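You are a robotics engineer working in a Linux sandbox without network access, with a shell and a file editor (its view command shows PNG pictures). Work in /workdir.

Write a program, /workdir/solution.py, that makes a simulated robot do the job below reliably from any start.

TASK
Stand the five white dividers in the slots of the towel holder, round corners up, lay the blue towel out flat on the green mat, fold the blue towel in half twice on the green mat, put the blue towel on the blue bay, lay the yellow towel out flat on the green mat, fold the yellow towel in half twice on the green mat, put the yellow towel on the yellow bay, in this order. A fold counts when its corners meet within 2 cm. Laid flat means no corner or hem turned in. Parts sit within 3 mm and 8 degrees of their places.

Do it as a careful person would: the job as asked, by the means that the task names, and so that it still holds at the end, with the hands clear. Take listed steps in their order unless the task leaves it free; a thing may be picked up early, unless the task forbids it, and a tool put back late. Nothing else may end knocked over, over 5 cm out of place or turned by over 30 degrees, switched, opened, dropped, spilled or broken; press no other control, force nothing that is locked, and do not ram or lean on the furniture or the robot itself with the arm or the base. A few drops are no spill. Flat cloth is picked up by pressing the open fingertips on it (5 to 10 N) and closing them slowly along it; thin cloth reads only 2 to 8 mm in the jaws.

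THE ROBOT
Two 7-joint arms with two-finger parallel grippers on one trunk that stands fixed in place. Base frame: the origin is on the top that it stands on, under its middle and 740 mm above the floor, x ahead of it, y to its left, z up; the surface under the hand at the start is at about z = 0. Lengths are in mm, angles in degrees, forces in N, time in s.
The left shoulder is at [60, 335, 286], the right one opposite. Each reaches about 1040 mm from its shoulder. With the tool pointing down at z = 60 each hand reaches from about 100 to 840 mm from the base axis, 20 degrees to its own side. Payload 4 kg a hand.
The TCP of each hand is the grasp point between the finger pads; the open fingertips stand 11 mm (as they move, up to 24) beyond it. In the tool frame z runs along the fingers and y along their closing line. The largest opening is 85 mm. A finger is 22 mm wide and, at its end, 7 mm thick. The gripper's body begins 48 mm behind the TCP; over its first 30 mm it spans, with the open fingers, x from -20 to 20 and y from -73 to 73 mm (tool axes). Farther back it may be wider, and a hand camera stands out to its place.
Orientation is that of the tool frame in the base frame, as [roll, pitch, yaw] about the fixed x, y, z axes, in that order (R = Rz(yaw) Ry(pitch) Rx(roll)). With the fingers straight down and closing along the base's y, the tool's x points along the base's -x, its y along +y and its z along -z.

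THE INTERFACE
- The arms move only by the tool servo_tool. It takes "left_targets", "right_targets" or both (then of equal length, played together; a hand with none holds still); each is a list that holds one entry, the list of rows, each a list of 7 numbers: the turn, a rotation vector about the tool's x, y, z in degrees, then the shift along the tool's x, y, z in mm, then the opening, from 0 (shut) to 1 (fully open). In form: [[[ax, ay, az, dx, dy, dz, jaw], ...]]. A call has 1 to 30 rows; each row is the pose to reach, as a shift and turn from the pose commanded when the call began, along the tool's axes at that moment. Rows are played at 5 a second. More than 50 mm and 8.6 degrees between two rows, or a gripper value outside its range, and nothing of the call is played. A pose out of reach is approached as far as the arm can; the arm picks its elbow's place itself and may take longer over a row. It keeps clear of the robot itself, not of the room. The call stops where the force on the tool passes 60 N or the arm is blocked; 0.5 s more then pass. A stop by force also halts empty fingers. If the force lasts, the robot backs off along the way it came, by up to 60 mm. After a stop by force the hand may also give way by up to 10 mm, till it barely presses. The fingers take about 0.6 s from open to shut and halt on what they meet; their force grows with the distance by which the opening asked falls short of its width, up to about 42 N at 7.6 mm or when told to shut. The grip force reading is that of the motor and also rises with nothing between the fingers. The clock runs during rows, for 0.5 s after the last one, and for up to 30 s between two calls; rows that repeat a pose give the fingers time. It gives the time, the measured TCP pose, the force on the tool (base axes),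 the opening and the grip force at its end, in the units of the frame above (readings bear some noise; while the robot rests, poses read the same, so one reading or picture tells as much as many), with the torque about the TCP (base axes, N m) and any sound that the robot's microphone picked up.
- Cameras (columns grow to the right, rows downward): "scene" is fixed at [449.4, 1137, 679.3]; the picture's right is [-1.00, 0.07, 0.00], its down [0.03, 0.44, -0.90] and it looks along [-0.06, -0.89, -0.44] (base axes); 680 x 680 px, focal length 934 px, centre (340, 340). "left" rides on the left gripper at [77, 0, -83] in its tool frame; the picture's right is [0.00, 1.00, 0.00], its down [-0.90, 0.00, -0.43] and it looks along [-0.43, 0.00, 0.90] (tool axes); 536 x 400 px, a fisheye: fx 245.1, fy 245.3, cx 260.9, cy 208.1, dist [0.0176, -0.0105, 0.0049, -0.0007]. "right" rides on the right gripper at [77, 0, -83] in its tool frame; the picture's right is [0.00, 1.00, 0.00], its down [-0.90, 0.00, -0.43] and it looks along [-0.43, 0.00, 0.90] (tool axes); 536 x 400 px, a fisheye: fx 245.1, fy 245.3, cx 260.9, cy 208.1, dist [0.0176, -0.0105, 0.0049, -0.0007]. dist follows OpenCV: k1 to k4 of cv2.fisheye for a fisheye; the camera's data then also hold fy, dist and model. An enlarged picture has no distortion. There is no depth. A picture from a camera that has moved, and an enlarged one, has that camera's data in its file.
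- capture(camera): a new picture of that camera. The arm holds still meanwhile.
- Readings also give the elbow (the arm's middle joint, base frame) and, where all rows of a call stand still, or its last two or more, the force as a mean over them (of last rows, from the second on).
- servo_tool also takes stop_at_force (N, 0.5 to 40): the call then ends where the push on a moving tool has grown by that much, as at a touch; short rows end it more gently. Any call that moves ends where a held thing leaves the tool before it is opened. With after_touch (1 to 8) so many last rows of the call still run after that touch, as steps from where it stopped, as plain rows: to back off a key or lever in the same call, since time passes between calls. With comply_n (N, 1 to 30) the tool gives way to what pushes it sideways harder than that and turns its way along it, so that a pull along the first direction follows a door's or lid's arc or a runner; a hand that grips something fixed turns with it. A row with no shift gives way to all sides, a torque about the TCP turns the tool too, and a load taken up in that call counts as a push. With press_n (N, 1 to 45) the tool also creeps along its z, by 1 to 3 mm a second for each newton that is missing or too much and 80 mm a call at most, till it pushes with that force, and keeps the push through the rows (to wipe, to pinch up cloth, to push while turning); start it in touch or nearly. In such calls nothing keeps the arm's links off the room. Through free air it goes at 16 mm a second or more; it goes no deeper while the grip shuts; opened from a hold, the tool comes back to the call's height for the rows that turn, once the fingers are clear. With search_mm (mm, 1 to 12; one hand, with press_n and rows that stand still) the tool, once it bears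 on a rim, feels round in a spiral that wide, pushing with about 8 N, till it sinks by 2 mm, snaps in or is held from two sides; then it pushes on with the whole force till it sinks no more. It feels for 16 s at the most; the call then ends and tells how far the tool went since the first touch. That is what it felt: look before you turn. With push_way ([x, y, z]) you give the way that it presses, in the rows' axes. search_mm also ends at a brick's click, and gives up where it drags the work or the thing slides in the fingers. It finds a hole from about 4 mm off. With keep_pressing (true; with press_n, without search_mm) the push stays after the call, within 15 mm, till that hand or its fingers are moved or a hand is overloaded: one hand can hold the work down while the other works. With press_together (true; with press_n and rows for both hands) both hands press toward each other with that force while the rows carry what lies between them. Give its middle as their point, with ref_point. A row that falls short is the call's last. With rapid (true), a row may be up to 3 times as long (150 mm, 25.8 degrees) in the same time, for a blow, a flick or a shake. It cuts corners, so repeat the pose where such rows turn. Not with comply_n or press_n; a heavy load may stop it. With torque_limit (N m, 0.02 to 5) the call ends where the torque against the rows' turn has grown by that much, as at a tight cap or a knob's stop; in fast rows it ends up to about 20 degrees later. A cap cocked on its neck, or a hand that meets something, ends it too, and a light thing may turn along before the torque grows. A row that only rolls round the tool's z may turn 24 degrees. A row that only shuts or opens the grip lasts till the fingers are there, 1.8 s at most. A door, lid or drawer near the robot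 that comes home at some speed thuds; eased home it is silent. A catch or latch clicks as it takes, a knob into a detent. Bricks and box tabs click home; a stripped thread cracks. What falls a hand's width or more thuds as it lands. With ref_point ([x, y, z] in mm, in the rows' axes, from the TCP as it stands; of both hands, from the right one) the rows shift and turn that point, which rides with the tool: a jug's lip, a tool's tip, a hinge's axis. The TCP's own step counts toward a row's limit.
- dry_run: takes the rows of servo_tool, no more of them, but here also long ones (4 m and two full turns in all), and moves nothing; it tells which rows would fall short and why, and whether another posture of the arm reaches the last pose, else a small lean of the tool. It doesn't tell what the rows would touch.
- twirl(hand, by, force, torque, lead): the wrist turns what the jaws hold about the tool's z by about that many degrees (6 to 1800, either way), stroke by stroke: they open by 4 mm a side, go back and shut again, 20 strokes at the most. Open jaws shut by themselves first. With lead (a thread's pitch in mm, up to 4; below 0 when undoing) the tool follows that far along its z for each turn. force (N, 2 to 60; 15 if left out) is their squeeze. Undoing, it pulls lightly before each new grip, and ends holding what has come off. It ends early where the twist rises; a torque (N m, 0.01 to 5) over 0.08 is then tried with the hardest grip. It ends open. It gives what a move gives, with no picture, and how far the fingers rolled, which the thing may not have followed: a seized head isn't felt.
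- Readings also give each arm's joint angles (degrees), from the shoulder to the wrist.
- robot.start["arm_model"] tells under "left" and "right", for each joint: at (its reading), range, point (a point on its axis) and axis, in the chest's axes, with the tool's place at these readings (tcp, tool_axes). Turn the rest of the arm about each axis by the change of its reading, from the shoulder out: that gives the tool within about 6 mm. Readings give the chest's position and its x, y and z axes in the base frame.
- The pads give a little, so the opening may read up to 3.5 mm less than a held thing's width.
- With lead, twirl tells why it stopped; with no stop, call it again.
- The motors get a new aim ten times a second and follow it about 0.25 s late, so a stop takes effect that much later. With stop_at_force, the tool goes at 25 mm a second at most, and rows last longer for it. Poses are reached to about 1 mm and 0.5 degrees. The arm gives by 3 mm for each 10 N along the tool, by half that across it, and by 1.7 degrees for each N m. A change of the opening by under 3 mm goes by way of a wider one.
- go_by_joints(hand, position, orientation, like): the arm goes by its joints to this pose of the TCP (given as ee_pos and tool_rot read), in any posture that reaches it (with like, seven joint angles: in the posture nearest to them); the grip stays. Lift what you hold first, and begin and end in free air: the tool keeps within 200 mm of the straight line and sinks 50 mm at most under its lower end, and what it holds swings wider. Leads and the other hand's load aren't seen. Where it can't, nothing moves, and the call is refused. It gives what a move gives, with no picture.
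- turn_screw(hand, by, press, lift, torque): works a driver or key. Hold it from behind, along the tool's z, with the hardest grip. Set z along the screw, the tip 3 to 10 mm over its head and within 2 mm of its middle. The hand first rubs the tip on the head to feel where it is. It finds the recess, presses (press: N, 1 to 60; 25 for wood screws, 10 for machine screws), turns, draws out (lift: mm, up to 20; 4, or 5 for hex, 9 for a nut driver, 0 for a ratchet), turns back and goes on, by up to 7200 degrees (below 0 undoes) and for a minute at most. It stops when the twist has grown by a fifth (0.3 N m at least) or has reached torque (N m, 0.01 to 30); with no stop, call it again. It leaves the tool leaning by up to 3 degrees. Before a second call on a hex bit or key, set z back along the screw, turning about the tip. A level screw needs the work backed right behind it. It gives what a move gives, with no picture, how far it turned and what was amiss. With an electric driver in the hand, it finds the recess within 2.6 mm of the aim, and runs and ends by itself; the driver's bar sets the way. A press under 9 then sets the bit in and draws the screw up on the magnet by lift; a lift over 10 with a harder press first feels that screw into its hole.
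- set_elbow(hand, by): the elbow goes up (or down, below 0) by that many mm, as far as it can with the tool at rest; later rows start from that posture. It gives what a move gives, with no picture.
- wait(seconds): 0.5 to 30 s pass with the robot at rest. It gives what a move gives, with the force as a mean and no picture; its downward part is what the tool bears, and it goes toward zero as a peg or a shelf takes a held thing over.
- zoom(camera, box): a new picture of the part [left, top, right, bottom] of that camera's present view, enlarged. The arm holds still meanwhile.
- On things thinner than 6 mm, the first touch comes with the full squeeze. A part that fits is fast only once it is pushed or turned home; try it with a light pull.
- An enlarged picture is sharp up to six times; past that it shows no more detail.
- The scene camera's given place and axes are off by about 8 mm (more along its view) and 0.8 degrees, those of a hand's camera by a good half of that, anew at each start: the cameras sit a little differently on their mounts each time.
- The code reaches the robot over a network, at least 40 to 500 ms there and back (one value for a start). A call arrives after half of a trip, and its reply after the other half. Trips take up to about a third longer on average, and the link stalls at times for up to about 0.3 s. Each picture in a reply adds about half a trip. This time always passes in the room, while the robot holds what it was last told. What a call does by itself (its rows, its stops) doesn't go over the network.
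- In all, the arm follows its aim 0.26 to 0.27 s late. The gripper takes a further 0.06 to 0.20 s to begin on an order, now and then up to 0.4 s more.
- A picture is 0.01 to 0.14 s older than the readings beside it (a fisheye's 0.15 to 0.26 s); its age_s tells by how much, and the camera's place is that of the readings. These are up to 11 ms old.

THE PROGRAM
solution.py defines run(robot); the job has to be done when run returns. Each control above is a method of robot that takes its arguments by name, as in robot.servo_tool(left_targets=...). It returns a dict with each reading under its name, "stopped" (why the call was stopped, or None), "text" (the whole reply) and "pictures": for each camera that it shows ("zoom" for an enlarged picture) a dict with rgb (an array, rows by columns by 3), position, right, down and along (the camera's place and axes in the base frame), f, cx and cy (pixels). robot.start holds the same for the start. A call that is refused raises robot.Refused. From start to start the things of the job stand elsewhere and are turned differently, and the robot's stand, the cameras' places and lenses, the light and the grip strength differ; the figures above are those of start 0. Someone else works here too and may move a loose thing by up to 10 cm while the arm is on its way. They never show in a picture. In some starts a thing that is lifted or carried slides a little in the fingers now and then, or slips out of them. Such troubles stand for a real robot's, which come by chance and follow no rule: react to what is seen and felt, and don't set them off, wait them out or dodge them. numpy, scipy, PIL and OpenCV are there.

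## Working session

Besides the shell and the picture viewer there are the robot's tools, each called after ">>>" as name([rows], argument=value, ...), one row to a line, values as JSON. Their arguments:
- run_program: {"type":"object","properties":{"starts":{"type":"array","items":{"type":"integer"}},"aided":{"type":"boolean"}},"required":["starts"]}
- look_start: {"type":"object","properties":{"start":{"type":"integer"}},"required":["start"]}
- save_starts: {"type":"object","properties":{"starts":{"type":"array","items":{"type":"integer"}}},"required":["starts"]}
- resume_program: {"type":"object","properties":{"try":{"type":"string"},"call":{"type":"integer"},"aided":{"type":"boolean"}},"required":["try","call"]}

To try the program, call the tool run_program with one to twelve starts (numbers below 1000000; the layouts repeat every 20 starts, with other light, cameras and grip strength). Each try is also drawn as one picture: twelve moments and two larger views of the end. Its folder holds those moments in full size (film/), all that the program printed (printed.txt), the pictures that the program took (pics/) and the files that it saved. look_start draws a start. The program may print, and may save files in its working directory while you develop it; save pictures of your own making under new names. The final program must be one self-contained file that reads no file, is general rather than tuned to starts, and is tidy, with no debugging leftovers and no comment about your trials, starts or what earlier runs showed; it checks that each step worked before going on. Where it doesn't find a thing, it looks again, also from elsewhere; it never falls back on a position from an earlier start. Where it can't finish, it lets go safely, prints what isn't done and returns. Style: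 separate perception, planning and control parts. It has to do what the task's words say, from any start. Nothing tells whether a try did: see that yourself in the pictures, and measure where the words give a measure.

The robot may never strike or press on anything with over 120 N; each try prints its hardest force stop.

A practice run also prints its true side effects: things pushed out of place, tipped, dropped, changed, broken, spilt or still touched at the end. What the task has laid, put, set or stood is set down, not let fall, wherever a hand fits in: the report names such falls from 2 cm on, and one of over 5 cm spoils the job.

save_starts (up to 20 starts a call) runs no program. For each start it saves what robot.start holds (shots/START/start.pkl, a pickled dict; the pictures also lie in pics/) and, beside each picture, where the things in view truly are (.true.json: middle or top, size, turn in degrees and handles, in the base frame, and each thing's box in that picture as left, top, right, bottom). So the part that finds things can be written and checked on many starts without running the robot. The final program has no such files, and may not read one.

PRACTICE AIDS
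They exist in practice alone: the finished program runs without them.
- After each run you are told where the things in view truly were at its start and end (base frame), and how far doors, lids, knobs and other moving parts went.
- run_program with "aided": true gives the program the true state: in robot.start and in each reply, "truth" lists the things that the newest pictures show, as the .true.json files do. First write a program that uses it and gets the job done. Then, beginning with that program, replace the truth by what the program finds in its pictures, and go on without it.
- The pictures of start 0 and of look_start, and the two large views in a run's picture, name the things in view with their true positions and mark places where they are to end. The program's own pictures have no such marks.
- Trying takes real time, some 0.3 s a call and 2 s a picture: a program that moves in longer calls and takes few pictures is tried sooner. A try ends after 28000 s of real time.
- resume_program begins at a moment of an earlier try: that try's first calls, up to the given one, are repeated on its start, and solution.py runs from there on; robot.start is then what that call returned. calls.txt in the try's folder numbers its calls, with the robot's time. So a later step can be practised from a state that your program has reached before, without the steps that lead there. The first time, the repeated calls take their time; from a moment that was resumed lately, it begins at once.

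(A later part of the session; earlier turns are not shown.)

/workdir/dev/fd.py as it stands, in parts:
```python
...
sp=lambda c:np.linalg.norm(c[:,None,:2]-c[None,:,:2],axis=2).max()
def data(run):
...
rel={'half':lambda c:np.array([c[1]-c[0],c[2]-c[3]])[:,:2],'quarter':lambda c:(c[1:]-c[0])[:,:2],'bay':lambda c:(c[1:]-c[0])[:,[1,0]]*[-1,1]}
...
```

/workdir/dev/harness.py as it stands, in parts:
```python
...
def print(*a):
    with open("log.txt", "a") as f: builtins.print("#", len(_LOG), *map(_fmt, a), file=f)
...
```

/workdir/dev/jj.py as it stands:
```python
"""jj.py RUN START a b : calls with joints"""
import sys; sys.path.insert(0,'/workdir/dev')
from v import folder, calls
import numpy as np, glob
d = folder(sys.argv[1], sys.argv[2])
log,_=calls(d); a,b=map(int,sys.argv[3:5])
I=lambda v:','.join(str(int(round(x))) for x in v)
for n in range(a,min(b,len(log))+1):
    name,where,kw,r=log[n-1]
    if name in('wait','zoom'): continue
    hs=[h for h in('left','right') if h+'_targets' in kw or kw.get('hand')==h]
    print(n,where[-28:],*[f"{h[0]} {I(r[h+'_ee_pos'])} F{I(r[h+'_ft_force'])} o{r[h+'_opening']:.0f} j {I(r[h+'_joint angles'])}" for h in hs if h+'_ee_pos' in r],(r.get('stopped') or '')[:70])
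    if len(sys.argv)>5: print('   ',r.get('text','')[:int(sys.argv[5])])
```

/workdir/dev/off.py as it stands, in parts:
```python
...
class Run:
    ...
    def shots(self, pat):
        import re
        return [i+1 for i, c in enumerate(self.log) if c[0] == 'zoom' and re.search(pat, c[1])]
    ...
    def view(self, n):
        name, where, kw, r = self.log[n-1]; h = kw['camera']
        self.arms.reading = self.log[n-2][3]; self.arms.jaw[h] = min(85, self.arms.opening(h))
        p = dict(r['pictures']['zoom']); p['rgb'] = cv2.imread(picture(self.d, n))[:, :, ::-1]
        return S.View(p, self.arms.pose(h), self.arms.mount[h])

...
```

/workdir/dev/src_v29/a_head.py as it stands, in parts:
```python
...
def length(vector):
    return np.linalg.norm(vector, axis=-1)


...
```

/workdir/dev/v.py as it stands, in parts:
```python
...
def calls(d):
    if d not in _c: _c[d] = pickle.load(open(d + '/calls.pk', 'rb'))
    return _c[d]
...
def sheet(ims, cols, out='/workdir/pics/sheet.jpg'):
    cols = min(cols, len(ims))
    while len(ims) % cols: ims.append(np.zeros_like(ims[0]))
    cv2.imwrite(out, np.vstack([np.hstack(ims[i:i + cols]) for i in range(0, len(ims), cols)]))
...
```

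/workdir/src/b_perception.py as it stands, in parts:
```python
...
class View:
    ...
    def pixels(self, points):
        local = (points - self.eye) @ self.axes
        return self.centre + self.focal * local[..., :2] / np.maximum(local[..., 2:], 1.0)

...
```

>>> run_program(starts=[66,67,68,69,70,71,72,73,74,75,76,77], aided=true)

```text
start 66: the program ran to its end; ended at 1324 s after 451 calls; force stops 0; side effects: none; picture: runs/097_start66/film.png
truly, at the start (base frame, mm): white divider middle [557.0, -441.0, 44.0], turned -6.0 degrees; white divider middle [561.0, -399.0, 44.0], turned -6.0 degrees; white divider middle [566.0, -358.0, 44.0], turned -6.0 degrees; white divider middle [570.0, -316.0, 44.0], turned -6.0 degrees; white divider middle [575.0, -274.0, 44.0], turned -6.0 degrees; blue towel middle [281.0, 348.0, 23.0], its own corners [[221.0, 386.0, 3.0], [297.0, 330.0, 4.0], [364.0, 234.0, 12.0], [226.0, 411.0, 38.0]], 27% lying open; green mat top [365.0, 60.0, 0.0], turned -90.0 degrees; blue bay top [305.0, -237.0, 12.0], turned -90.0 degrees; yellow towel middle [481.0, 348.0, 23.0], its own corners [[421.0, 386.0, 3.0], [497.0, 330.0, 4.0], [566.0, 236.0, 12.0], [426.0, 409.0, 37.0]], 27% lying open; yellow bay top [305.0, -433.0, 12.0], turned -90.0 degrees; divider stand middle [566.0, -358.0, 9.0], turned -6.0 degrees; wooden towel holder middle [315.0, -335.0, 13.0], turned -90.0 degrees
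truly, at the end (base frame, mm): white divider middle [557.0, -441.0, 44.0], turned -6.0 degrees; white divider middle [561.0, -399.0, 44.0], turned -6.0 degrees; white divider middle [566.0, -358.0, 44.0], turned -6.0 degrees; white divider middle [570.0, -316.0, 44.0], turned -6.0 degrees; white divider middle [575.0, -274.0, 44.0], turned -6.0 degrees; blue towel middle [306.0, -236.0, 24.0], its own corners [[241.0, -293.0, 15.0], [231.0, -294.0, 23.0], [240.0, -292.0, 32.0], [242.0, -297.0, 40.0]], 27% lying open; green mat top [365.0, 60.0, 0.0], turned -90.0 degrees; blue bay top [305.0, -238.0, 12.0], turned -90.0 degrees; yellow towel middle [488.0, 98.0, 10.0], its own corners [[339.0, 28.0, 3.0], [387.0, 25.0, 13.0], [647.0, 66.0, 3.0], [527.0, 23.0, 3.0]], 48% lying open; yellow bay top [305.0, -433.0, 12.0], turned -90.0 degrees; divider stand middle [566.0, -358.0, 9.0], turned -6.0 degrees; wooden towel holder middle [315.0, -335.0, 13.0], turned -90.0 degrees

start 67: the program ran to its end; ended at 1138 s after 411 calls; force stops 0; side effects: none; picture: runs/097_start67/film.png
truly, at the start (base frame, mm): white divider middle [558.0, -388.0, 44.0], turned -11.0 degrees; white divider middle [566.0, -346.0, 44.0], turned -11.0 degrees; white divider middle [574.0, -305.0, 44.0], turned -11.0 degrees; white divider middle [582.0, -264.0, 44.0], turned -11.0 degrees; white divider middle [590.0, -223.0, 44.0], turned -11.0 degrees; blue towel middle [281.0, 348.0, 23.0], its own corners [[221.0, 386.0, 3.0], [297.0, 330.0, 4.0], [364.0, 234.0, 12.0], [226.0, 411.0, 38.0]], 27% lying open; green mat top [365.0, 60.0, 0.0], turned -90.0 degrees; blue bay top [305.0, -237.0, 12.0], turned -90.0 degrees; yellow towel middle [481.0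, 348.0, 23.0], its own corners [[421.0, 386.0, 3.0], [497.0, 330.0, 4.0], [566.0, 236.0, 12.0], [426.0, 409.0, 37.0]], 27% lying open; yellow bay top [305.0, -433.0, 12.0], turned -90.0 degrees; divider stand middle [574.0, -305.0, 9.0], turned -11.0 degrees; wooden towel holder middle [315.0, -335.0, 13.0], turned -90.0 degrees
truly, at the end (base frame, mm): white divider middle [558.0, -388.0, 44.0], turned -11.0 degrees; white divider middle [566.0, -346.0, 44.0], turned -11.0 degrees; white divider middle [574.0, -305.0, 44.0], turned -11.0 degrees; white divider middle [582.0, -264.0, 44.0], turned -11.0 degrees; white divider middle [590.0, -223.0, 44.0], turned -11.0 degrees; blue towel middle [303.0, -235.0, 24.0], its own corners [[227.0, -294.0, 26.0], [242.0, -299.0, 35.0], [230.0, -281.0, 15.0], [225.0, -287.0, 21.0]], 27% lying open; green mat top [365.0, 60.0, 0.0], turned -90.0 degrees; blue bay top [305.0, -237.0, 12.0], turned -90.0 degrees; yellow towel middle [307.0, -436.0, 24.0], its own corners [[249.0, -498.0, 15.0], [242.0, -503.0, 26.0], [245.0, -497.0, 32.0], [252.0, -504.0, 34.0]], 26% lying open; yellow bay top [305.0, -432.0, 12.0], turned -90.0 degrees; divider stand middle [574.0, -305.0, 9.0], turned -11.0 degrees; wooden towel holder middle [315.0, -335.0, 13.0], turned -90.0 degrees

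start 68: the program ran to its end; ended at 1199 s after 399 calls; force stops 0; side effects: none; picture: runs/097_start68/film.png
truly, at the start (base frame, mm): white divider middle [612.0, -402.0, 44.0], turned 11.0 degrees; white divider middle [604.0, -361.0, 44.0], turned 11.0 degrees; white divider middle [596.0, -320.0, 44.0], turned 11.0 degrees; white divider middle [588.0, -279.0, 44.0], turned 11.0 degrees; white divider middle [580.0, -238.0, 44.0], turned 11.0 degrees; blue towel middle [281.0, 348.0, 23.0], its own corners [[221.0, 386.0, 3.0], [297.0, 330.0, 4.0], [364.0, 234.0, 12.0], [226.0, 411.0, 38.0]], 27% lying open; green mat top [365.0, 60.0, 0.0], turned -90.0 degrees; blue bay top [305.0, -237.0, 12.0], turned -90.0 degrees; yellow towel middle [481.0, 348.0, 23.0], its own corners [[421.0, 386.0, 3.0], [497.0, 330.0, 4.0], [566.0, 236.0, 12.0], [426.0, 409.0, 37.0]], 27% lying open; yellow bay top [305.0, -433.0, 12.0], turned -90.0 degrees; wooden towel holder middle [315.0, -335.0, 13.0], turned -90.0 degrees; divider stand middle [596.0, -320.0, 9.0], turned 11.0 degrees
truly, at the end (base frame, mm): white divider middle [612.0, -402.0, 44.0], turned 11.0 degrees; white divider middle [604.0, -361.0, 44.0], turned 11.0 degrees; white divider middle [596.0, -320.0, 44.0], turned 11.0 degrees; white divider middle [588.0, -279.0, 44.0], turned 11.0 degrees; white divider middle [580.0, -238.0, 44.0], turned 11.0 degrees; blue towel middle [306.0, -241.0, 24.0], its own corners [[235.0, -293.0, 26.0], [232.0, -302.0, 17.0], [243.0, -302.0, 15.0], [237.0, -296.0, 34.0]], 27% lying open; green mat top [365.0, 60.0, 0.0], turned -90.0 degrees; blue bay top [305.0, -238.0, 12.0], turned -90.0 degrees; yellow towel middle [316.0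, -435.0, 24.0], its own corners [[267.0, -492.0, 15.0], [250.0, -502.0, 35.0], [242.0, -497.0, 16.0], [259.0, -494.0, 20.0]], 28% lying open; yellow bay top [305.0, -433.0, 12.0], turned -90.0 degrees; wooden towel holder middle [315.0, -335.0, 13.0], turned -90.0 degrees; divider stand middle [596.0, -320.0, 9.0], turned 11.0 degrees

start 69: the program ran to its end; ended at 1261 s after 414 calls; force stops 0; side effects: none; picture: runs/097_start69/film.png
truly, at the start (base frame, mm): white divider middle [580.0, -417.0, 44.0], turned 13.0 degrees; white divider middle [571.0, -376.0, 44.0], turned 13.0 degrees; white divider middle [562.0, -335.0, 44.0], turned 13.0 degrees; white divider middle [553.0, -294.0, 44.0], turned 13.0 degrees; white divider middle [544.0, -253.0, 44.0], turned 13.0 degrees; blue towel middle [281.0, 348.0, 23.0], its own corners [[221.0, 386.0, 3.0], [297.0, 330.0, 4.0], [364.0, 234.0, 12.0], [226.0, 411.0, 38.0]], 27% lying open; green mat top [365.0, 60.0, 0.0], turned -90.0 degrees; blue bay top [305.0, -237.0, 12.0], turned -90.0 degrees; yellow towel middle [481.0, 348.0, 23.0], its own corners [[421.0, 386.0, 3.0], [497.0, 330.0, 4.0], [566.0, 236.0, 12.0], [426.0, 409.0, 37.0]], 27% lying open; yellow bay top [305.0, -433.0, 12.0], turned -90.0 degrees; divider stand middle [562.0, -335.0, 9.0], turned 13.0 degrees; wooden towel holder middle [315.0, -335.0, 13.0], turned -90.0 degrees
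truly, at the end (base frame, mm): white divider middle [580.0, -417.0, 44.0], turned 13.0 degrees; white divider middle [571.0, -376.0, 44.0], turned 13.0 degrees; white divider middle [562.0, -335.0, 44.0], turned 13.0 degrees; white divider middle [553.0, -294.0, 44.0], turned 13.0 degrees; white divider middle [544.0, -253.0, 44.0], turned 13.0 degrees; blue towel middle [304.0, -236.0, 25.0], its own corners [[224.0, -290.0, 23.0], [233.0, -292.0, 20.0], [236.0, -292.0, 15.0], [246.0, -297.0, 40.0]], 27% lying open; green mat top [365.0, 60.0, 0.0], turned -90.0 degrees; blue bay top [305.0, -238.0, 12.0], turned -90.0 degrees; yellow towel middle [306.0, -436.0, 23.0], its own corners [[250.0, -502.0, 15.0], [238.0, -503.0, 24.0], [241.0, -493.0, 32.0], [246.0, -500.0, 33.0]], 27% lying open; yellow bay top [305.0, -433.0, 12.0], turned -90.0 degrees; divider stand middle [562.0, -335.0, 9.0], turned 13.0 degrees; wooden towel holder middle [315.0, -335.0, 13.0], turned -90.0 degrees

start 70: the program ran to its end; ended at 1345 s after 447 calls; force stops 0; side effects: none; picture: runs/097_start70/film.png
truly, at the start (base frame, mm): white divider middle [570.0, -441.0, 44.0], turned 3.0 degrees; white divider middle [567.0, -399.0, 44.0], turned 3.0 degrees; white divider middle [565.0, -357.0, 44.0], turned 3.0 degrees; white divider middle [562.0, -315.0, 44.0], turned 3.0 degrees; white divider middle [560.0, -273.0, 44.0], turned 3.0 degrees; blue towel middle [281.0, 348.0, 23.0], its own corners [[221.0, 386.0, 3.0], [297.0, 330.0, 4.0], [364.0, 234.0, 12.0], [226.0, 411.0, 38.0]], 27% lying open; green mat top [365.0, 60.0, 0.0], turned -90.0 degrees; blue bay top [305.0, -237.0, 12.0], turned -90.0 degrees; yellow towel middle [481.0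, 348.0, 23.0], its own corners [[421.0, 386.0, 3.0], [497.0, 330.0, 4.0], [566.0, 236.0, 12.0], [426.0, 409.0, 37.0]], 27% lying open; yellow bay top [305.0, -433.0, 12.0], turned -90.0 degrees; divider stand middle [565.0, -357.0, 9.0], turned 3.0 degrees; wooden towel holder middle [315.0, -335.0, 13.0], turned -90.0 degrees
truly, at the end (base frame, mm): white divider middle [570.0, -441.0, 44.0], turned 3.0 degrees; white divider middle [567.0, -399.0, 44.0], turned 3.0 degrees; white divider middle [565.0, -357.0, 44.0], turned 3.0 degrees; white divider middle [562.0, -315.0, 44.0], turned 3.0 degrees; white divider middle [560.0, -273.0, 44.0], turned 3.0 degrees; blue towel middle [387.0, 68.0, 3.0], its own corners [[254.0, 212.0, 3.0], [249.0, -64.0, 3.0], [522.0, -73.0, 3.0], [526.0, 198.0, 16.0]], 100% lying open; green mat top [365.0, 60.0, 0.0], turned -90.0 degrees; blue bay top [305.0, -238.0, 12.0], turned -90.0 degrees; yellow towel middle [305.0, -428.0, 24.0], its own corners [[245.0, -487.0, 15.0], [234.0, -490.0, 21.0], [236.0, -492.0, 28.0], [249.0, -492.0, 36.0]], 27% lying open; yellow bay top [305.0, -433.0, 12.0], turned -90.0 degrees; divider stand middle [565.0, -357.0, 9.0], turned 3.0 degrees; wooden towel holder middle [315.0, -335.0, 13.0], turned -90.0 degrees

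start 71: the program ran to its end; ended at 1152 s after 429 calls; force stops 0; side effects: none; picture: runs/097_start71/film.png
truly, at the start (base frame, mm): white divider middle [594.0, -413.0, 44.0], turned 6.0 degrees; white divider middle [589.0, -371.0, 44.0], turned 6.0 degrees; white divider middle [585.0, -329.0, 44.0], turned 6.0 degrees; white divider middle [580.0, -288.0, 44.0], turned 6.0 degrees; white divider middle [576.0, -246.0, 44.0], turned 6.0 degrees; blue towel middle [281.0, 348.0, 23.0], its own corners [[221.0, 386.0, 3.0], [297.0, 330.0, 4.0], [364.0, 234.0, 12.0], [226.0, 411.0, 38.0]], 27% lying open; green mat top [365.0, 60.0, 0.0], turned -90.0 degrees; blue bay top [305.0, -237.0, 12.0], turned -90.0 degrees; yellow towel middle [481.0, 348.0, 23.0], its own corners [[421.0, 386.0, 3.0], [497.0, 330.0, 4.0], [566.0, 236.0, 12.0], [426.0, 409.0, 37.0]], 27% lying open; yellow bay top [305.0, -433.0, 12.0], turned -90.0 degrees; divider stand middle [585.0, -329.0, 9.0], turned 6.0 degrees; wooden towel holder middle [315.0, -335.0, 13.0], turned -90.0 degrees
truly, at the end (base frame, mm): white divider middle [594.0, -413.0, 44.0], turned 6.0 degrees; white divider middle [589.0, -371.0, 44.0], turned 6.0 degrees; white divider middle [585.0, -329.0, 44.0], turned 6.0 degrees; white divider middle [580.0, -288.0, 44.0], turned 6.0 degrees; white divider middle [576.0, -246.0, 44.0], turned 6.0 degrees; blue towel middle [499.0, 112.0, 11.0], its own corners [[368.0, 78.0, 3.0], [590.0, 20.0, 7.0], [624.0, 33.0, 9.0], [354.0, 82.0, 4.0]], 45% lying open; green mat top [365.0, 60.0, 0.0], turned -90.0 degrees; blue bay top [305.0, -237.0, 12.0], turned -90.0 degrees; yellow towel middle [305.0, -427.0, 24.0], its own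 corners [[246.0, -485.0, 15.0], [234.0, -493.0, 21.0], [236.0, -494.0, 29.0], [274.0, -495.0, 31.0]], 27% lying open; yellow bay top [305.0, -432.0, 12.0], turned -90.0 degrees; divider stand middle [585.0, -329.0, 9.0], turned 6.0 degrees; wooden towel holder middle [315.0, -335.0, 13.0], turned -90.0 degrees

start 72: the program ran to its end; ended at 1279 s after 460 calls; force stops 0; side effects: none; picture: runs/097_start72/film.png
truly, at the start (base frame, mm): white divider middle [632.0, -395.0, 44.0], turned 26.0 degrees; white divider middle [613.0, -358.0, 44.0], turned 26.0 degrees; white divider middle [594.0, -320.0, 44.0], turned 26.0 degrees; white divider middle [576.0, -283.0, 44.0], turned 26.0 degrees; white divider middle [557.0, -245.0, 44.0], turned 26.0 degrees; blue towel middle [281.0, 348.0, 23.0], its own corners [[221.0, 386.0, 3.0], [297.0, 330.0, 4.0], [364.0, 234.0, 12.0], [226.0, 411.0, 38.0]], 27% lying open; green mat top [365.0, 60.0, 0.0], turned -90.0 degrees; blue bay top [305.0, -237.0, 12.0], turned -90.0 degrees; yellow towel middle [481.0, 348.0, 23.0], its own corners [[421.0, 386.0, 3.0], [497.0, 330.0, 4.0], [566.0, 236.0, 12.0], [426.0, 409.0, 37.0]], 27% lying open; yellow bay top [305.0, -433.0, 12.0], turned -90.0 degrees; divider stand middle [594.0, -320.0, 9.0], turned 26.0 degrees; wooden towel holder middle [315.0, -335.0, 13.0], turned -90.0 degrees
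truly, at the end (base frame, mm): white divider middle [632.0, -395.0, 44.0], turned 26.0 degrees; white divider middle [613.0, -358.0, 44.0], turned 26.0 degrees; white divider middle [594.0, -320.0, 44.0], turned 26.0 degrees; white divider middle [576.0, -283.0, 44.0], turned 26.0 degrees; white divider middle [557.0, -245.0, 44.0], turned 26.0 degrees; blue towel middle [303.0, -239.0, 23.0], its own corners [[232.0, -296.0, 25.0], [229.0, -297.0, 18.0], [238.0, -296.0, 15.0], [246.0, -297.0, 34.0]], 27% lying open; green mat top [365.0, 60.0, 0.0], turned -90.0 degrees; blue bay top [305.0, -237.0, 12.0], turned -90.0 degrees; yellow towel middle [306.0, -430.0, 25.0], its own corners [[246.0, -493.0, 15.0], [233.0, -491.0, 24.0], [248.0, -491.0, 30.0], [242.0, -491.0, 36.0]], 27% lying open; yellow bay top [305.0, -432.0, 12.0], turned -90.0 degrees; wooden towel holder middle [315.0, -335.0, 13.0], turned -90.0 degrees; divider stand middle [594.0, -320.0, 9.0], turned 26.0 degrees

start 73: the program ran to its end; ended at 1263 s after 439 calls; force stops 0; side effects: none; picture: runs/097_start73/film.png
truly, at the start (base frame, mm): white divider middle [625.0, -400.0, 44.0], turned 14.0 degrees; white divider middle [615.0, -359.0, 44.0], turned 14.0 degrees; white divider middle [604.0, -319.0, 44.0], turned 14.0 degrees; white divider middle [594.0, -278.0, 44.0], turned 14.0 degrees; white divider middle [583.0, -237.0, 44.0], turned 14.0 degrees; blue towel middle [281.0, 348.0, 23.0], its own corners [[221.0, 386.0, 3.0], [297.0, 330.0, 4.0], [364.0, 234.0, 12.0], [226.0, 411.0, 38.0]], 27% lying open; green mat top [365.0, 60.0, 0.0], turned -90.0 degrees; blue bay top [305.0, -237.0, 12.0], turned -90.0 degrees; yellow towel middle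 [481.0, 348.0, 23.0], its own corners [[421.0, 386.0, 3.0], [497.0, 330.0, 4.0], [566.0, 236.0, 12.0], [426.0, 409.0, 37.0]], 27% lying open; yellow bay top [305.0, -433.0, 12.0], turned -90.0 degrees; divider stand middle [604.0, -319.0, 9.0], turned 14.0 degrees; wooden towel holder middle [315.0, -335.0, 13.0], turned -90.0 degrees
truly, at the end (base frame, mm): white divider middle [625.0, -400.0, 44.0], turned 14.0 degrees; white divider middle [615.0, -359.0, 44.0], turned 14.0 degrees; white divider middle [604.0, -319.0, 44.0], turned 14.0 degrees; white divider middle [594.0, -278.0, 44.0], turned 14.0 degrees; white divider middle [583.0, -237.0, 44.0], turned 14.0 degrees; blue towel middle [300.0, -235.0, 23.0], its own corners [[237.0, -302.0, 15.0], [233.0, -306.0, 24.0], [236.0, -288.0, 32.0], [241.0, -299.0, 34.0]], 26% lying open; green mat top [365.0, 60.0, 0.0], turned -90.0 degrees; blue bay top [305.0, -238.0, 12.0], turned -90.0 degrees; yellow towel middle [307.0, -430.0, 24.0], its own corners [[233.0, -490.0, 25.0], [244.0, -492.0, 34.0], [248.0, -473.0, 15.0], [233.0, -489.0, 19.0]], 27% lying open; yellow bay top [305.0, -433.0, 12.0], turned -90.0 degrees; wooden towel holder middle [315.0, -335.0, 13.0], turned -90.0 degrees; divider stand middle [604.0, -319.0, 9.0], turned 14.0 degrees

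start 74: the program ran to its end; ended at 1074 s after 389 calls; force stops 0; side effects: none; picture: runs/097_start74/film.png
truly, at the start (base frame, mm): white divider middle [545.0, -398.0, 44.0], turned -6.0 degrees; white divider middle [549.0, -357.0, 44.0], turned -6.0 degrees; white divider middle [553.0, -315.0, 44.0], turned -6.0 degrees; white divider middle [557.0, -273.0, 44.0], turned -6.0 degrees; white divider middle [561.0, -231.0, 44.0], turned -6.0 degrees; blue towel middle [281.0, 348.0, 23.0], its own corners [[221.0, 386.0, 3.0], [297.0, 330.0, 4.0], [364.0, 234.0, 12.0], [226.0, 411.0, 38.0]], 27% lying open; green mat top [365.0, 60.0, 0.0], turned -90.0 degrees; blue bay top [305.0, -237.0, 12.0], turned -90.0 degrees; yellow towel middle [481.0, 348.0, 23.0], its own corners [[421.0, 386.0, 3.0], [497.0, 330.0, 4.0], [566.0, 236.0, 12.0], [426.0, 409.0, 37.0]], 27% lying open; yellow bay top [305.0, -433.0, 12.0], turned -90.0 degrees; divider stand middle [553.0, -315.0, 9.0], turned -6.0 degrees; wooden towel holder middle [315.0, -335.0, 13.0], turned -90.0 degrees
truly, at the end (base frame, mm): white divider middle [545.0, -398.0, 44.0], turned -6.0 degrees; white divider middle [549.0, -357.0, 44.0], turned -6.0 degrees; white divider middle [553.0, -315.0, 44.0], turned -6.0 degrees; white divider middle [557.0, -273.0, 44.0], turned -6.0 degrees; white divider middle [561.0, -231.0, 44.0], turned -6.0 degrees; blue towel middle [304.0, -233.0, 23.0], its own corners [[242.0, -290.0, 15.0], [231.0, -291.0, 22.0], [237.0, -294.0, 29.0], [244.0, -294.0, 36.0]], 27% lying open; green mat top [365.0, 60.0, 0.0], turned -90.0 degrees; blue bay top [305.0, -237.0, 12.0], turned -90.0 degrees; yellow towel middle [308.0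, -429.0, 24.0], its own corners [[243.0, -503.0, 23.0], [254.0, -506.0, 21.0], [255.0, -500.0, 15.0], [263.0, -502.0, 34.0]], 27% lying open; yellow bay top [305.0, -432.0, 12.0], turned -90.0 degrees; divider stand middle [553.0, -315.0, 9.0], turned -6.0 degrees; wooden towel holder middle [315.0, -335.0, 13.0], turned -90.0 degrees

start 75: the program ran to its end; ended at 1346 s after 447 calls; force stops 0; side effects: none; picture: runs/097_start75/film.png
truly, at the start (base frame, mm): white divider middle [553.0, -442.0, 44.0], turned 3.0 degrees; white divider middle [551.0, -400.0, 44.0], turned 3.0 degrees; white divider middle [549.0, -359.0, 44.0], turned 3.0 degrees; white divider middle [548.0, -317.0, 44.0], turned 3.0 degrees; white divider middle [546.0, -275.0, 44.0], turned 3.0 degrees; blue towel middle [281.0, 348.0, 23.0], its own corners [[221.0, 386.0, 3.0], [297.0, 330.0, 4.0], [364.0, 234.0, 12.0], [226.0, 411.0, 38.0]], 27% lying open; green mat top [365.0, 60.0, 0.0], turned -90.0 degrees; blue bay top [305.0, -237.0, 12.0], turned -90.0 degrees; yellow towel middle [481.0, 348.0, 23.0], its own corners [[421.0, 386.0, 3.0], [497.0, 330.0, 4.0], [566.0, 236.0, 12.0], [426.0, 409.0, 37.0]], 27% lying open; yellow bay top [305.0, -433.0, 12.0], turned -90.0 degrees; divider stand middle [549.0, -359.0, 9.0], turned 3.0 degrees; wooden towel holder middle [315.0, -335.0, 13.0], turned -90.0 degrees
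truly, at the end (base frame, mm): white divider middle [553.0, -442.0, 44.0], turned 3.0 degrees; white divider middle [551.0, -400.0, 44.0], turned 3.0 degrees; white divider middle [549.0, -359.0, 44.0], turned 3.0 degrees; white divider middle [548.0, -317.0, 44.0], turned 3.0 degrees; white divider middle [546.0, -275.0, 44.0], turned 3.0 degrees; blue towel middle [306.0, -234.0, 24.0], its own corners [[252.0, -311.0, 17.0], [239.0, -304.0, 22.0], [242.0, -286.0, 31.0], [243.0, -298.0, 33.0]], 28% lying open; green mat top [365.0, 60.0, 0.0], turned -90.0 degrees; blue bay top [305.0, -237.0, 12.0], turned -90.0 degrees; yellow towel middle [383.0, 56.0, 3.0], its own corners [[518.0, 193.0, 8.0], [279.0, 186.0, 3.0], [250.0, -79.0, 3.0], [520.0, -74.0, 16.0]], 100% lying open; yellow bay top [305.0, -432.0, 12.0], turned -90.0 degrees; divider stand middle [549.0, -359.0, 9.0], turned 3.0 degrees; wooden towel holder middle [315.0, -335.0, 13.0], turned -90.0 degrees

start 76: the program ran to its end; ended at 1307 s after 444 calls; force stops 0; side effects: none; picture: runs/097_start76/film.png
truly, at the start (base frame, mm): white divider middle [588.0, -394.0, 44.0], turned 20.0 degrees; white divider middle [573.0, -355.0, 44.0], turned 20.0 degrees; white divider middle [559.0, -315.0, 44.0], turned 20.0 degrees; white divider middle [545.0, -276.0, 44.0], turned 20.0 degrees; white divider middle [530.0, -236.0, 44.0], turned 20.0 degrees; blue towel middle [281.0, 348.0, 23.0], its own corners [[221.0, 386.0, 3.0], [297.0, 330.0, 4.0], [364.0, 234.0, 12.0], [226.0, 411.0, 38.0]], 27% lying open; green mat top [365.0, 60.0, 0.0], turned -90.0 degrees; blue bay top [305.0, -237.0, 12.0], turned -90.0 degrees; yellow towel middle [481.0, 348.0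, 23.0], its own corners [[421.0, 386.0, 3.0], [497.0, 330.0, 4.0], [566.0, 236.0, 12.0], [426.0, 409.0, 37.0]], 27% lying open; yellow bay top [305.0, -433.0, 12.0], turned -90.0 degrees; divider stand middle [559.0, -315.0, 9.0], turned 20.0 degrees; wooden towel holder middle [315.0, -335.0, 13.0], turned -90.0 degrees
truly, at the end (base frame, mm): white divider middle [588.0, -394.0, 44.0], turned 20.0 degrees; white divider middle [573.0, -355.0, 44.0], turned 20.0 degrees; white divider middle [559.0, -315.0, 44.0], turned 20.0 degrees; white divider middle [545.0, -276.0, 44.0], turned 20.0 degrees; white divider middle [530.0, -236.0, 44.0], turned 20.0 degrees; blue towel middle [302.0, -233.0, 24.0], its own corners [[245.0, -297.0, 15.0], [233.0, -297.0, 20.0], [235.0, -298.0, 29.0], [239.0, -291.0, 37.0]], 27% lying open; green mat top [365.0, 60.0, 0.0], turned -90.0 degrees; blue bay top [305.0, -238.0, 12.0], turned -90.0 degrees; yellow towel middle [557.0, 94.0, 17.0], its own corners [[570.0, 150.0, 8.0], [575.0, -8.0, 3.0], [521.0, 85.0, 37.0], [457.0, 1.0, 3.0]], 37% lying open; yellow bay top [305.0, -433.0, 12.0], turned -90.0 degrees; divider stand middle [559.0, -315.0, 9.0], turned 20.0 degrees; wooden towel holder middle [315.0, -335.0, 13.0], turned -90.0 degrees

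start 77: the program ran to its end; ended at 1166 s after 386 calls; force stops 0; side effects: none; picture: runs/097_start77/film.png
truly, at the start (base frame, mm): white divider middle [570.0, -392.0, 44.0], turned 3.0 degrees; white divider middle [568.0, -350.0, 44.0], turned 3.0 degrees; white divider middle [566.0, -308.0, 44.0], turned 3.0 degrees; white divider middle [563.0, -266.0, 44.0], turned 3.0 degrees; white divider middle [561.0, -224.0, 44.0], turned 3.0 degrees; blue towel middle [281.0, 348.0, 23.0], its own corners [[221.0, 386.0, 3.0], [297.0, 330.0, 4.0], [364.0, 234.0, 12.0], [226.0, 411.0, 38.0]], 27% lying open; green mat top [365.0, 60.0, 0.0], turned -90.0 degrees; blue bay top [305.0, -237.0, 12.0], turned -90.0 degrees; yellow towel middle [481.0, 348.0, 23.0], its own corners [[421.0, 386.0, 3.0], [497.0, 330.0, 4.0], [566.0, 236.0, 12.0], [426.0, 409.0, 37.0]], 27% lying open; yellow bay top [305.0, -433.0, 12.0], turned -90.0 degrees; divider stand middle [566.0, -308.0, 9.0], turned 3.0 degrees; wooden towel holder middle [315.0, -335.0, 13.0], turned -90.0 degrees
truly, at the end (base frame, mm): white divider middle [570.0, -392.0, 44.0], turned 3.0 degrees; white divider middle [568.0, -350.0, 44.0], turned 3.0 degrees; white divider middle [566.0, -308.0, 44.0], turned 3.0 degrees; white divider middle [563.0, -266.0, 44.0], turned 3.0 degrees; white divider middle [561.0, -224.0, 44.0], turned 3.0 degrees; blue towel middle [307.0, -240.0, 24.0], its own corners [[256.0, -311.0, 15.0], [249.0, -305.0, 33.0], [246.0, -308.0, 24.0], [241.0, -309.0, 17.0]], 27% lying open; green mat top [365.0, 60.0, 0.0], turned -90.0 degrees; blue bay top [305.0, -237.0, 12.0], turned -90.0 degrees; yellow towel middle [304.0, -434.0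, 23.0], its own corners [[236.0, -493.0, 28.0], [246.0, -497.0, 33.0], [239.0, -495.0, 16.0], [232.0, -501.0, 24.0]], 27% lying open; yellow bay top [305.0, -432.0, 12.0], turned -90.0 degrees; divider stand middle [566.0, -308.0, 9.0], turned 3.0 degrees; wooden towel holder middle [315.0, -335.0, 13.0], turned -90.0 degrees
```

```bash
cd /workdir && cat > dev/o_d.py <<'E'
import sys; sys.path.insert(0,'/workdir/dev')
import fd, numpy as np
I=lambda a:' '.join(','.join(str(int(round(x))) for x in r) for r in np.atleast_2d(a))
for T in [T for T in fd.data(sys.argv[1]) if 'bay' in T]:
    if len(sys.argv)>2 and fd.sp(T['bay'])<float(sys.argv[2]): continue
    print(T['id'],T['steps'],'h',I(fd.rel['half'](T['half'])),'|',I(fd.rel['quarter'](T['quarter'])),'| d',I(fd.rel['bay'](T['bay'])-fd.rel['bay'](T['turned'])),'w',I(T['w_put_away']),int(fd.sp(T['turned'])),int(fd.sp(T['bay'])))
E
python3 dev/o_d.py 097; python3 dev/fd.py 097 q; grep -h "towel:" runs/097*/log.txt | cut -d' ' -f5- | sort | uniq -c
```

```text
66b flt h -1,-2 -5,-23 | 1,-4 -3,1 3,0 | d 0,-6 0,-1 2,1 w 14,14 5 11
66y fllt h 0,-3 -7,-14 | 1,-3 -8,-12 2,-1 | d 8,-6 10,8 6,3 w 13,14 15 13
67b flt h -1,3 0,-3 | 0,2 7,-25 9,-11 | d -1,-8 -1,1 -1,-5 w 14,12 27 24
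67y flltl h 4,-2 -7,-13 | 4,-3 -5,-6 7,4 | d 2,-4 4,3 0,0 w 15,15 14 10
67b Bfl h 2,-4 1,-9 | 3,-7 5,-14 10,3 | d 3,3 8,11 8,9 w 15,17 17 21
68b fllfsfflsfl h -1,-7 0,-18 | -1,-6 -14,-10 -7,-4 | d 1,-5 5,1 1,-2 w 16,15 16 12
68y flt h -2,-1 1,-4 | -2,-1 3,-24 5,-11 | d 4,-6 4,1 6,-3 w 10,10 26 25
69b fltl h -1,-3 1,-10 | 3,-6 1,-13 4,2 | d 15,0 19,4 25,12 w 11,13 15 31
69y fllt h -2,-1 -8,-12 | -1,-3 -13,-9 -1,0 | d 2,-10 4,1 0,-2 w 15,15 16 12
69b Bfl h 4,0 2,-9 | 5,-2 -2,-14 4,0 | d -5,-1 -2,3 1,11 w 14,14 15 23
70b fllt h -1,-1 0,-9 | 2,-3 -6,-10 -2,6 | d 16,-5 15,-1 21,4 w 12,14 17 24
70y flt h 3,-5 9,-7 | 5,-7 8,-10 3,2 | d -2,-4 -2,1 2,2 w 14,14 12 15
71b fl h 5,1 5,-13 | 5,1 -1,-9 1,-1 | d 1,-6 4,-2 -1,-9 w 15,15 12 13
71y fllt h 5,-1 6,-9 | 6,-3 3,-9 3,1 | d 2,-6 7,3 7,30 w 16,15 13 40
72b fllt h 0,-3 -6,-16 | 0,-3 -4,-7 2,2 | d -3,-11 -3,-4 -8,-6 w 18,15 10 14
72y fllt h -2,-1 -7,-17 | -2,-1 -4,8 2,6 | d 0,-11 1,-5 -3,-8 w 17,16 9 15
72b Bflsfl h 3,-3 4,-8 | 4,-4 0,-9 2,6 | d -3,-4 1,5 0,4 w 17,17 15 17
73b fllt h 4,0 -9,-15 | 4,-1 -15,-7 -1,3 | d 1,-2 3,8 -1,3 w 18,18 21 18
73y flt h 7,-1 -9,-14 | 7,0 -16,-13 -4,-2 | d -3,-3 5,7 0,5 w 18,16 25 15
73y Bflltl h 2,-4 -1,-9 | 5,-8 3,-12 5,2 | d 11,-7 15,-2 15,-4 w 15,16 13 22
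74b flt h 4,-4 6,-9 | 5,-5 3,-10 3,1 | d -4,-5 2,6 1,3 w 17,18 11 13
74y flt h 0,-6 3,-8 | 2,-8 3,-12 2,0 | d 6,-4 8,3 7,4 w 17,17 13 15
74y Bfl h 2,-2 2,-4 | 3,-2 -2,-11 1,8 | d 4,2 7,1 2,2 w 18,19 19 20
75b flt h -7,-5 -10,-16 | -7,-5 -22,0 -6,4 | d 0,-7 -3,-8 -5,-10 w 14,14 22 26
75y flt h 0,-5 7,-9 | 1,-6 3,-12 0,-1 | d 4,-6 7,-1 12,5 w 12,15 12 17
76b fllt h 3,-5 11,-10 | 4,-5 2,-13 -3,0 | d -4,-6 1,4 -3,-5 w 16,16 14 12
76y flt h 4,-3 4,-7 | 7,-4 3,-11 1,3 | d -1,-3 3,6 -1,2 w 17,17 15 13
77b fl h -1,-3 2,-16 | 2,-6 -1,-5 0,3 | d -3,-9 -2,-3 -5,-7 w 16,14 7 15
77y flt h 6,-3 6,-7 | 8,-5 6,-12 4,0 | d -3,-1 2,6 3,9 w 17,17 13 17
77y Bflt h 1,-5 -3,-9 | 4,-8 -5,-15 2,1 | d 3,2 3,12 0,7 w 16,16 16 14
== {'FILL': 0, 'LIMIT': 320}
   0 half 35 mean 3,-2 1,-11 sd 6,2 6,4
   0 quarter 32 mean 3,-4 -2,-10 2,1 sd 3,3 7,6 4,4
   0 bay 29 mean 4,-9 1,-9 4,0 sd 6,4 9,6 9,8
   spreads [10, 11, 12, 12, 13, 13, 13, 14, 14, 14, 15, 15, 15, 15, 15, 15, 17, 17, 17, 18, 20, 22, 23, 23, 24, 25, 25, 27, 31, 40]
      8 it hangs doubled
      2 stopped in row 11 (left hand): the arm was blocked; the commanded pose is now the measured one
      1 the pinch missed a layer
```

```bash
cd /workdir && cat dev/o_pk.py dev/off.py; grep -h "blocked" runs/097*/log.txt; grep -l blocked runs/097*/log.txt
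```

```text
"""o_pk.py RUN id id ... : packet after fold, after turn, in bay (all turned alike)"""
import sys; sys.path.insert(0,'/workdir/dev')
import fd
from off import *
run=sys.argv[1]; D=[T for T in fd.data(run) if 'bay' in T]
rows=[[],[],[]]
for i in sys.argv[2:]:
    T=[T for T in D if T['id']==i][-1]; R=Run(run,i[:-1]); col={'b':'blue','y':'yellow'}[i[-1]]
    a,b=T['n']['quarter'],T['n']['bay']; m=[n for n in R.shots('_turn_round') if a<n<b][-1]
    for k,(n,ang,z) in enumerate(((a,90,15),(m,0,15),(b,0,27))):
        v=R.view(n); t=R.truth(n,col+' towel')[0]; f=Frame(np.array(t['centre'][:2]),ang)
        p=v.plan(f,(95,95),z,0.75); g=p.rgb.mean(2); g=np.clip((g/np.median(g[90:160,90:160])-0.55)*330,0,255)
        im=cv2.cvtColor(g.astype(np.uint8),8)
        for c in t['own_corners']:
            u=(f.local(v.on_level(v.pixels(np.array([c])),z)[0])+95)/0.75; cv2.circle(im,tuple(int(x) for x in u),2,(0,0,255),-1)
        im=np.ascontiguousarray(im[::-1]); cv2.putText(im,i,(3,13),0,.45,(0,160,0),1); rows[k].append(im)
sheet(sum(rows,[]),len(rows[0]))
"""offline helpers: rebuild Views of a run"""
import sys, glob, types, pickle, numpy as np, cv2
sys.path.insert(0,'/workdir/dev')
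from v import folder, calls, picture, sheet
S = types.ModuleType('S'); sys.modules['S'] = S
exec("".join(open(f).read() for f in sorted(glob.glob('/workdir/src/[a-e]_*.py'))), S.__dict__)
class Run:
    def __init__(self, run, start, cal=True):
        self.d = folder(run, start); self.log, st = calls(self.d)
        if 'left' not in st.get('pictures', {}): st = {**self.log[0][3], 'pictures': {h: self.log[i][3]['pictures'][h] for i, h in ((1, 'left'), (2, 'right'))}}
        self.arms = S.Arms(types.SimpleNamespace(start=st))
        f = self.d + '/mounts.pk'
        try: m = pickle.load(open(f, 'rb'))
        except FileNotFoundError:
            m = {}
            for h in S.HANDS:
                ns = [n for n in self.shots(r'__init__/look$|alibrat') if self.log[n-1][2]['camera'] == h][-6:]
                vs = [self.view(n) for n in ns]
                mt = S.calibrate(vs, self.arms.mount[h], *S.find_mat(vs))[0]; m[h] = (mt.place, mt.axes)
            pickle.dump(m, open(f, 'wb'))
        self.arms.mount = {h: S.Mount(*v) for h, v in m.items()}
    def shots(self, pat):
        import re
        return [i+1 for i, c in enumerate(self.log) if c[0] == 'zoom' and re.search(pat, c[1])]
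    def truth(self, n, name): return [t for t in self.log[n-1][3].get('truth') or [] if name in t['name']]
    def view(self, n):
        name, where, kw, r = self.log[n-1]; h = kw['camera']
        self.arms.reading = self.log[n-2][3]; self.arms.jaw[h] = min(85, self.arms.opening(h))
        p = dict(r['pictures']['zoom']); p['rgb'] = cv2.imread(picture(self.d, n))[:, :, ::-1]
        return S.View(p, self.arms.pose(h), self.arms.mount[h])

globals().update({k: v for k, v in S.__dict__.items() if not k.startswith('_') and k not in ('run',)})
# 377 NOTE _custom_run/finish/_put_away/_part [stopped in row 11 (left hand): the arm was blocked; the commanded pose is now the measured one]
# 377 yellow towel: stopped in row 11 (left hand): the arm was blocked; the commanded pose is now the measured one
# 378 NOTE _custom_run/finish/_let_go/_part [stopped in row 6 (left hand): the arm was blocked; the commanded pose is now the measured one]
# 416 NOTE _custom_run/finish/_put_away/_part [stopped in row 11 (left hand): the arm was blocked; the commanded pose is now the measured one]
# 416 yellow towel: stopped in row 11 (left hand): the arm was blocked; the commanded pose is now the measured one
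# 417 NOTE _custom_run/finish/_let_go/_part [stopped in row 6 (left hand): the arm was blocked; the commanded pose is now the measured one]
runs/097_start75/log.txt
runs/097_start76/log.txt
```

```bash
cd /workdir && python3 dev/jj.py 097 76 374 381; cat > dev/o_fr.py <<'E'
import sys; sys.path.insert(0,'/workdir/dev')
import fd
from off import *
run=sys.argv[1]; lo,hi=map(float,sys.argv[2:4]); ims=[]
for T in fd.data(run):
    if 'bay' not in T or not lo<fd.sp(T['bay'])<=hi: continue
    R=Run(run,T['id'][:-1]); n=[n for n in R.shots('peek') if n>T['n']['quarter']]
    if not n or n[0]>T['n']['bay']+6: continue
    v=R.view(n[0]); px=v.pixels(T['bay']); m=px.mean(0); s=2.6*length(T['bay'].mean(0)-v.eye)/v.focal
    M=np.array([[s,0,150-s*m[0]],[0,s,130-s*m[1]]]); im=cv2.warpAffine(v.rgb,M,(300,260),flags=cv2.INTER_CUBIC)
    im=np.ascontiguousarray(np.clip(im*200/np.percentile(im.max(2),80),0,255).astype(np.uint8)[:,:,::-1])
    for k,p in enumerate(px): cv2.putText(im,str(k+1),tuple(int(x) for x in M@[*p,1]+[-3,4]),0,.35,(0,0,255),1)
    cv2.putText(im,f"{T['id']} {fd.sp(T['bay']):.0f} {2.6/s:.1f}",(3,13),0,.45,(0,120,0),1); ims.append(im)
sheet(ims[:int(sys.argv[4])],4)
E
python3 dev/o_fr.py 097 17 99 12
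```

```text
375 ish/_fold_once/_pinch/travel l 264,188,61 F0,0,0 o67 j 28,23,-8,143,12,12,90 r 247,-58,64 F0,0,0 o52 j 50,27,-7,129,11,21,67 
376 run/finish/_fold_once/_pinch l 264,188,22 F-1,0,1 o67 j 32,32,-3,144,15,5,88 r 249,-58,25 F0,0,0 o52 j 52,34,-4,130,13,14,64 
377 run/finish/_fold_once/_pinch l 284,163,27 F-1,2,6 o7 j 33,31,-3,142,15,2,87 r 267,-42,26 F-1,-2,8 o5 j 53,34,-3,129,14,13,64 
378 /finish/_fold_once/_lay_over l 491,156,42 F0,0,0 o5 j 7,50,-4,88,-20,60,49 r 506,-68,43 F0,1,0 o4 j 16,53,-3,81,-24,60,41 
379 /finish/_fold_once/_lay_over l 527,193,52 F0,0,1 o30 j 3,52,-3,81,-18,65,51 r 532,-95,52 F0,1,0 o30 j 13,54,-2,76,-22,64,41 
380 custom_run/finish/_fold_once l 534,196,63 F0,0,0 o0 j 20,41,8,96,-7,43,37 r 535,-97,63 F0,0,-1 o0 j 32,45,11,88,-10,48,26 
381 n/finish/_survey/rest/travel r 458,-388,268 F0,0,0 o85 j 5,15,18,97,-5,69,59 
```

View /workdir/pics/sheet.jpg

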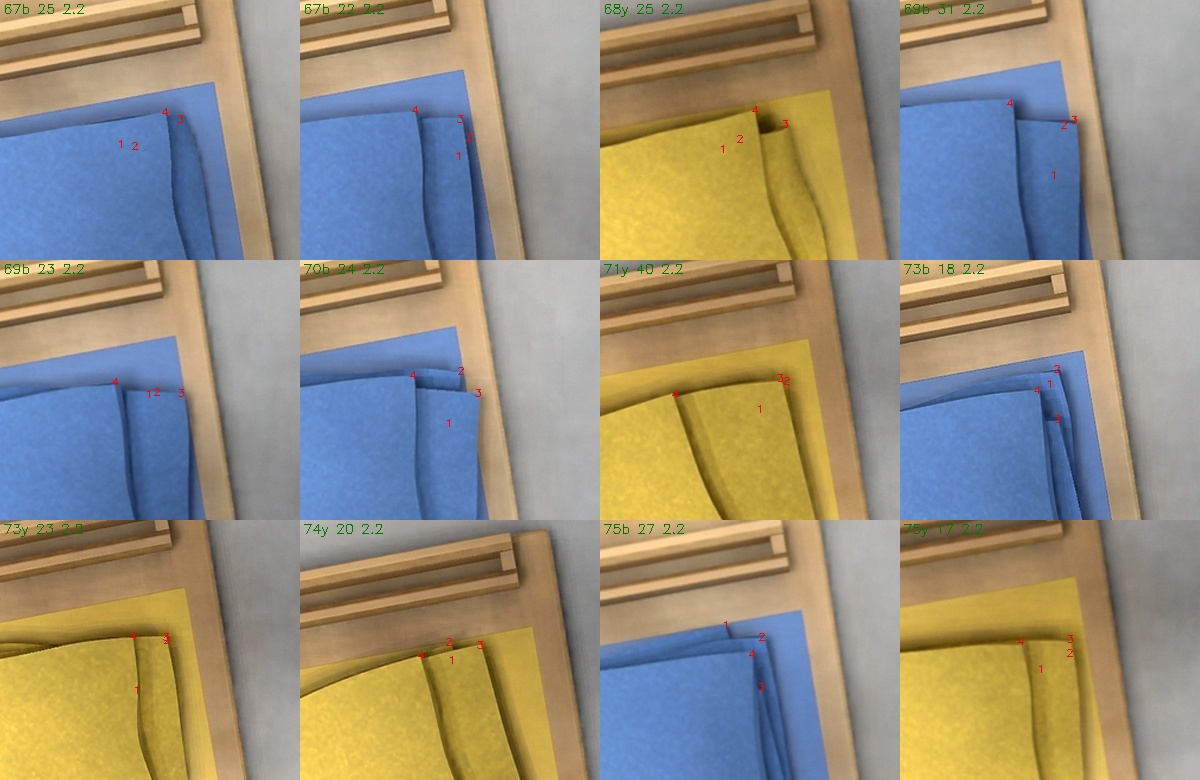

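```bash
cd /workdir && python3 dev/jj.py 097 75 370 381; python3 dev/jj.py 097 76 413 418; python3 - <<'E'
import sys,glob; sys.path.insert(0,'dev'); from v import *
for d in sorted(glob.glob('runs/097*')):
    log=calls(d)[0]
    print(d[-2:],[(round(log[n-1][3]['left_ee_pos'][1]),[round(x) for x in log[n-1][3]['left_joint angles']]) for n,c in enumerate(log) if c[1].endswith('_put_away/_part') and log[n-1][3]['left_ee_pos'][1]<-300])
E
```

```text
370 _run/finish/_put_away/_pinch l 337,57,28 F0,-1,1 o72 j 13,41,-32,136,-42,-15,-81 r 335,-18,26 F0,0,1 o72 j 44,36,-4,129,-27,-1,-110 
371 _run/finish/_put_away/_pinch l 360,57,34 F-3,3,12 o13 j 14,42,-35,138,-40,-27,-84 r 360,-16,33 F-3,2,12 o14 j 50,36,0,130,-30,-9,-110 
372 _custom_run/finish/_put_away l 337,-287,230 F-1,-6,1 o11 j 67,42,12,64,-21,60,-141 r 335,-362,230 F-1,7,-2 o13 j 10,4,33,120,-16,63,-60 
373 _custom_run/finish/_put_away l 366,-381,161 F0,-6,0 o11 j 66,61,12,36,-22,67,-146 r 365,-456,160 F1,6,0 o13 j -5,22,36,116,-26,58,-34 
374 _custom_run/finish/_put_away l 293,-381,68 F0,-11,1 o11 j 74,61,12,55,-23,49,-147 r 291,-458,66 F0,12,0 o13 j -18,29,30,132,-39,39,-9 
375 _custom_run/finish/_put_away l 247,-377,73 F0,-2,0 o85 j 78,58,13,59,-22,48,-150 r 247,-462,76 F0,1,1 o85 j -22,25,32,138,-36,37,-5 
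376 _custom_run/finish/_put_away l 248,-377,81 F0,-3,-1 o85 j 78,58,13,58,-22,49,-150 r 248,-463,84 F0,2,0 o85 j -21,24,34,137,-34,38,-7 
377 m_run/finish/_put_away/_part l 333,-382,221 F0,-6,0 o85 j 70,58,15,32,-19,75,-146 r 316,-479,212 F1,7,1 o85 j -7,13,37,115,-15,66,-32 stopped in row 11 (left hand): the arm was blocked; the commanded pose
378 tom_run/finish/_let_go/_part l 368,-389,252 F3,1,-4 o85 j 66,64,14,12,-19,86,-144 r 351,-506,246 F0,-1,2 o85 j -8,15,36,105,-14,72,-30 stopped in row 6 (left hand): the arm was blocked; the commanded pose 
379 nish/_fetch_back/rest/travel l 438,384,268 F1,0,-1 o85 j -35,15,-33,99,7,68,44 
380 nish/_fetch_back/rest/travel l 460,384,270 F0,0,0 o85 j -32,18,-32,95,10,70,42 
381 sh/_fetch_back/rest/_untwist l 460,385,270 F1,0,-1 o85 j -9,15,-1,96,0,69,53 
413 _custom_run/finish/_put_away l 291,-380,67 F1,-10,0 o11 j 73,60,11,55,-22,48,-147 r 292,-456,66 F0,8,0 o13 j -12,31,38,133,-44,42,-4 
414 _custom_run/finish/_put_away l 246,-380,78 F-1,-1,0 o85 j 78,58,13,58,-21,49,-151 r 248,-464,81 F0,1,1 o85 j -15,26,42,137,-39,41,0 
415 _custom_run/finish/_put_away l 247,-379,81 F0,-1,0 o85 j 78,58,13,58,-21,49,-151 r 246,-464,84 F0,2,0 o85 j -15,25,43,137,-38,41,-1 
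416 m_run/finish/_put_away/_part l 339,-377,225 F0,-7,0 o84 j 70,58,14,29,-18,77,-146 r 320,-473,216 F2,8,0 o85 j 2,16,49,113,-19,70,-28 stopped in row 11 (left hand): the arm was blocked; the commanded pose
417 tom_run/finish/_let_go/_part l 371,-377,266 F2,2,1 o85 j 66,62,14,15,-18,86,-143 r 350,-489,255 F0,0,0 o85 j 1,16,47,103,-18,77,-28 stopped in row 6 (left hand): the arm was blocked; the commanded pose 
418 nish/_fetch_back/rest/travel l 444,385,271 F0,0,0 o85 j -28,15,-25,98,7,69,45 
66 [(-379, [78, 58, 13, 58, -22, 49, -151])]
67 [(-377, [79, 57, 14, 59, -23, 48, -150])]
68 [(-378, [79, 58, 14, 58, -22, 49, -151])]
69 [(-379, [79, 58, 14, 58, -23, 49, -150])]
70 [(-378, [78, 58, 13, 58, -22, 49, -151])]
71 [(-378, [73, 57, 0, 58, -8, 47, -159])]
72 [(-379, [74, 58, 3, 58, -11, 48, -157])]
73 [(-379, [78, 58, 13, 58, -23, 49, -150]), (-379, [78, 58, 12, 59, -22, 48, -151])]
74 [(-380, [78, 58, 13, 58, -22, 49, -151]), (-380, [78, 58, 12, 58, -22, 49, -152])]
75 [(-378, [78, 58, 13, 59, -22, 48, -151]), (-377, [78, 58, 13, 58, -22, 49, -150])]
76 [(-379, [78, 57, 12, 59, -21, 48, -152]), (-379, [78, 58, 13, 58, -21, 49, -151])]
77 [(-379, [78, 58, 12, 58, -22, 48, -151]), (-379, [72, 57, -2, 58, -5, 46, -160])]
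```

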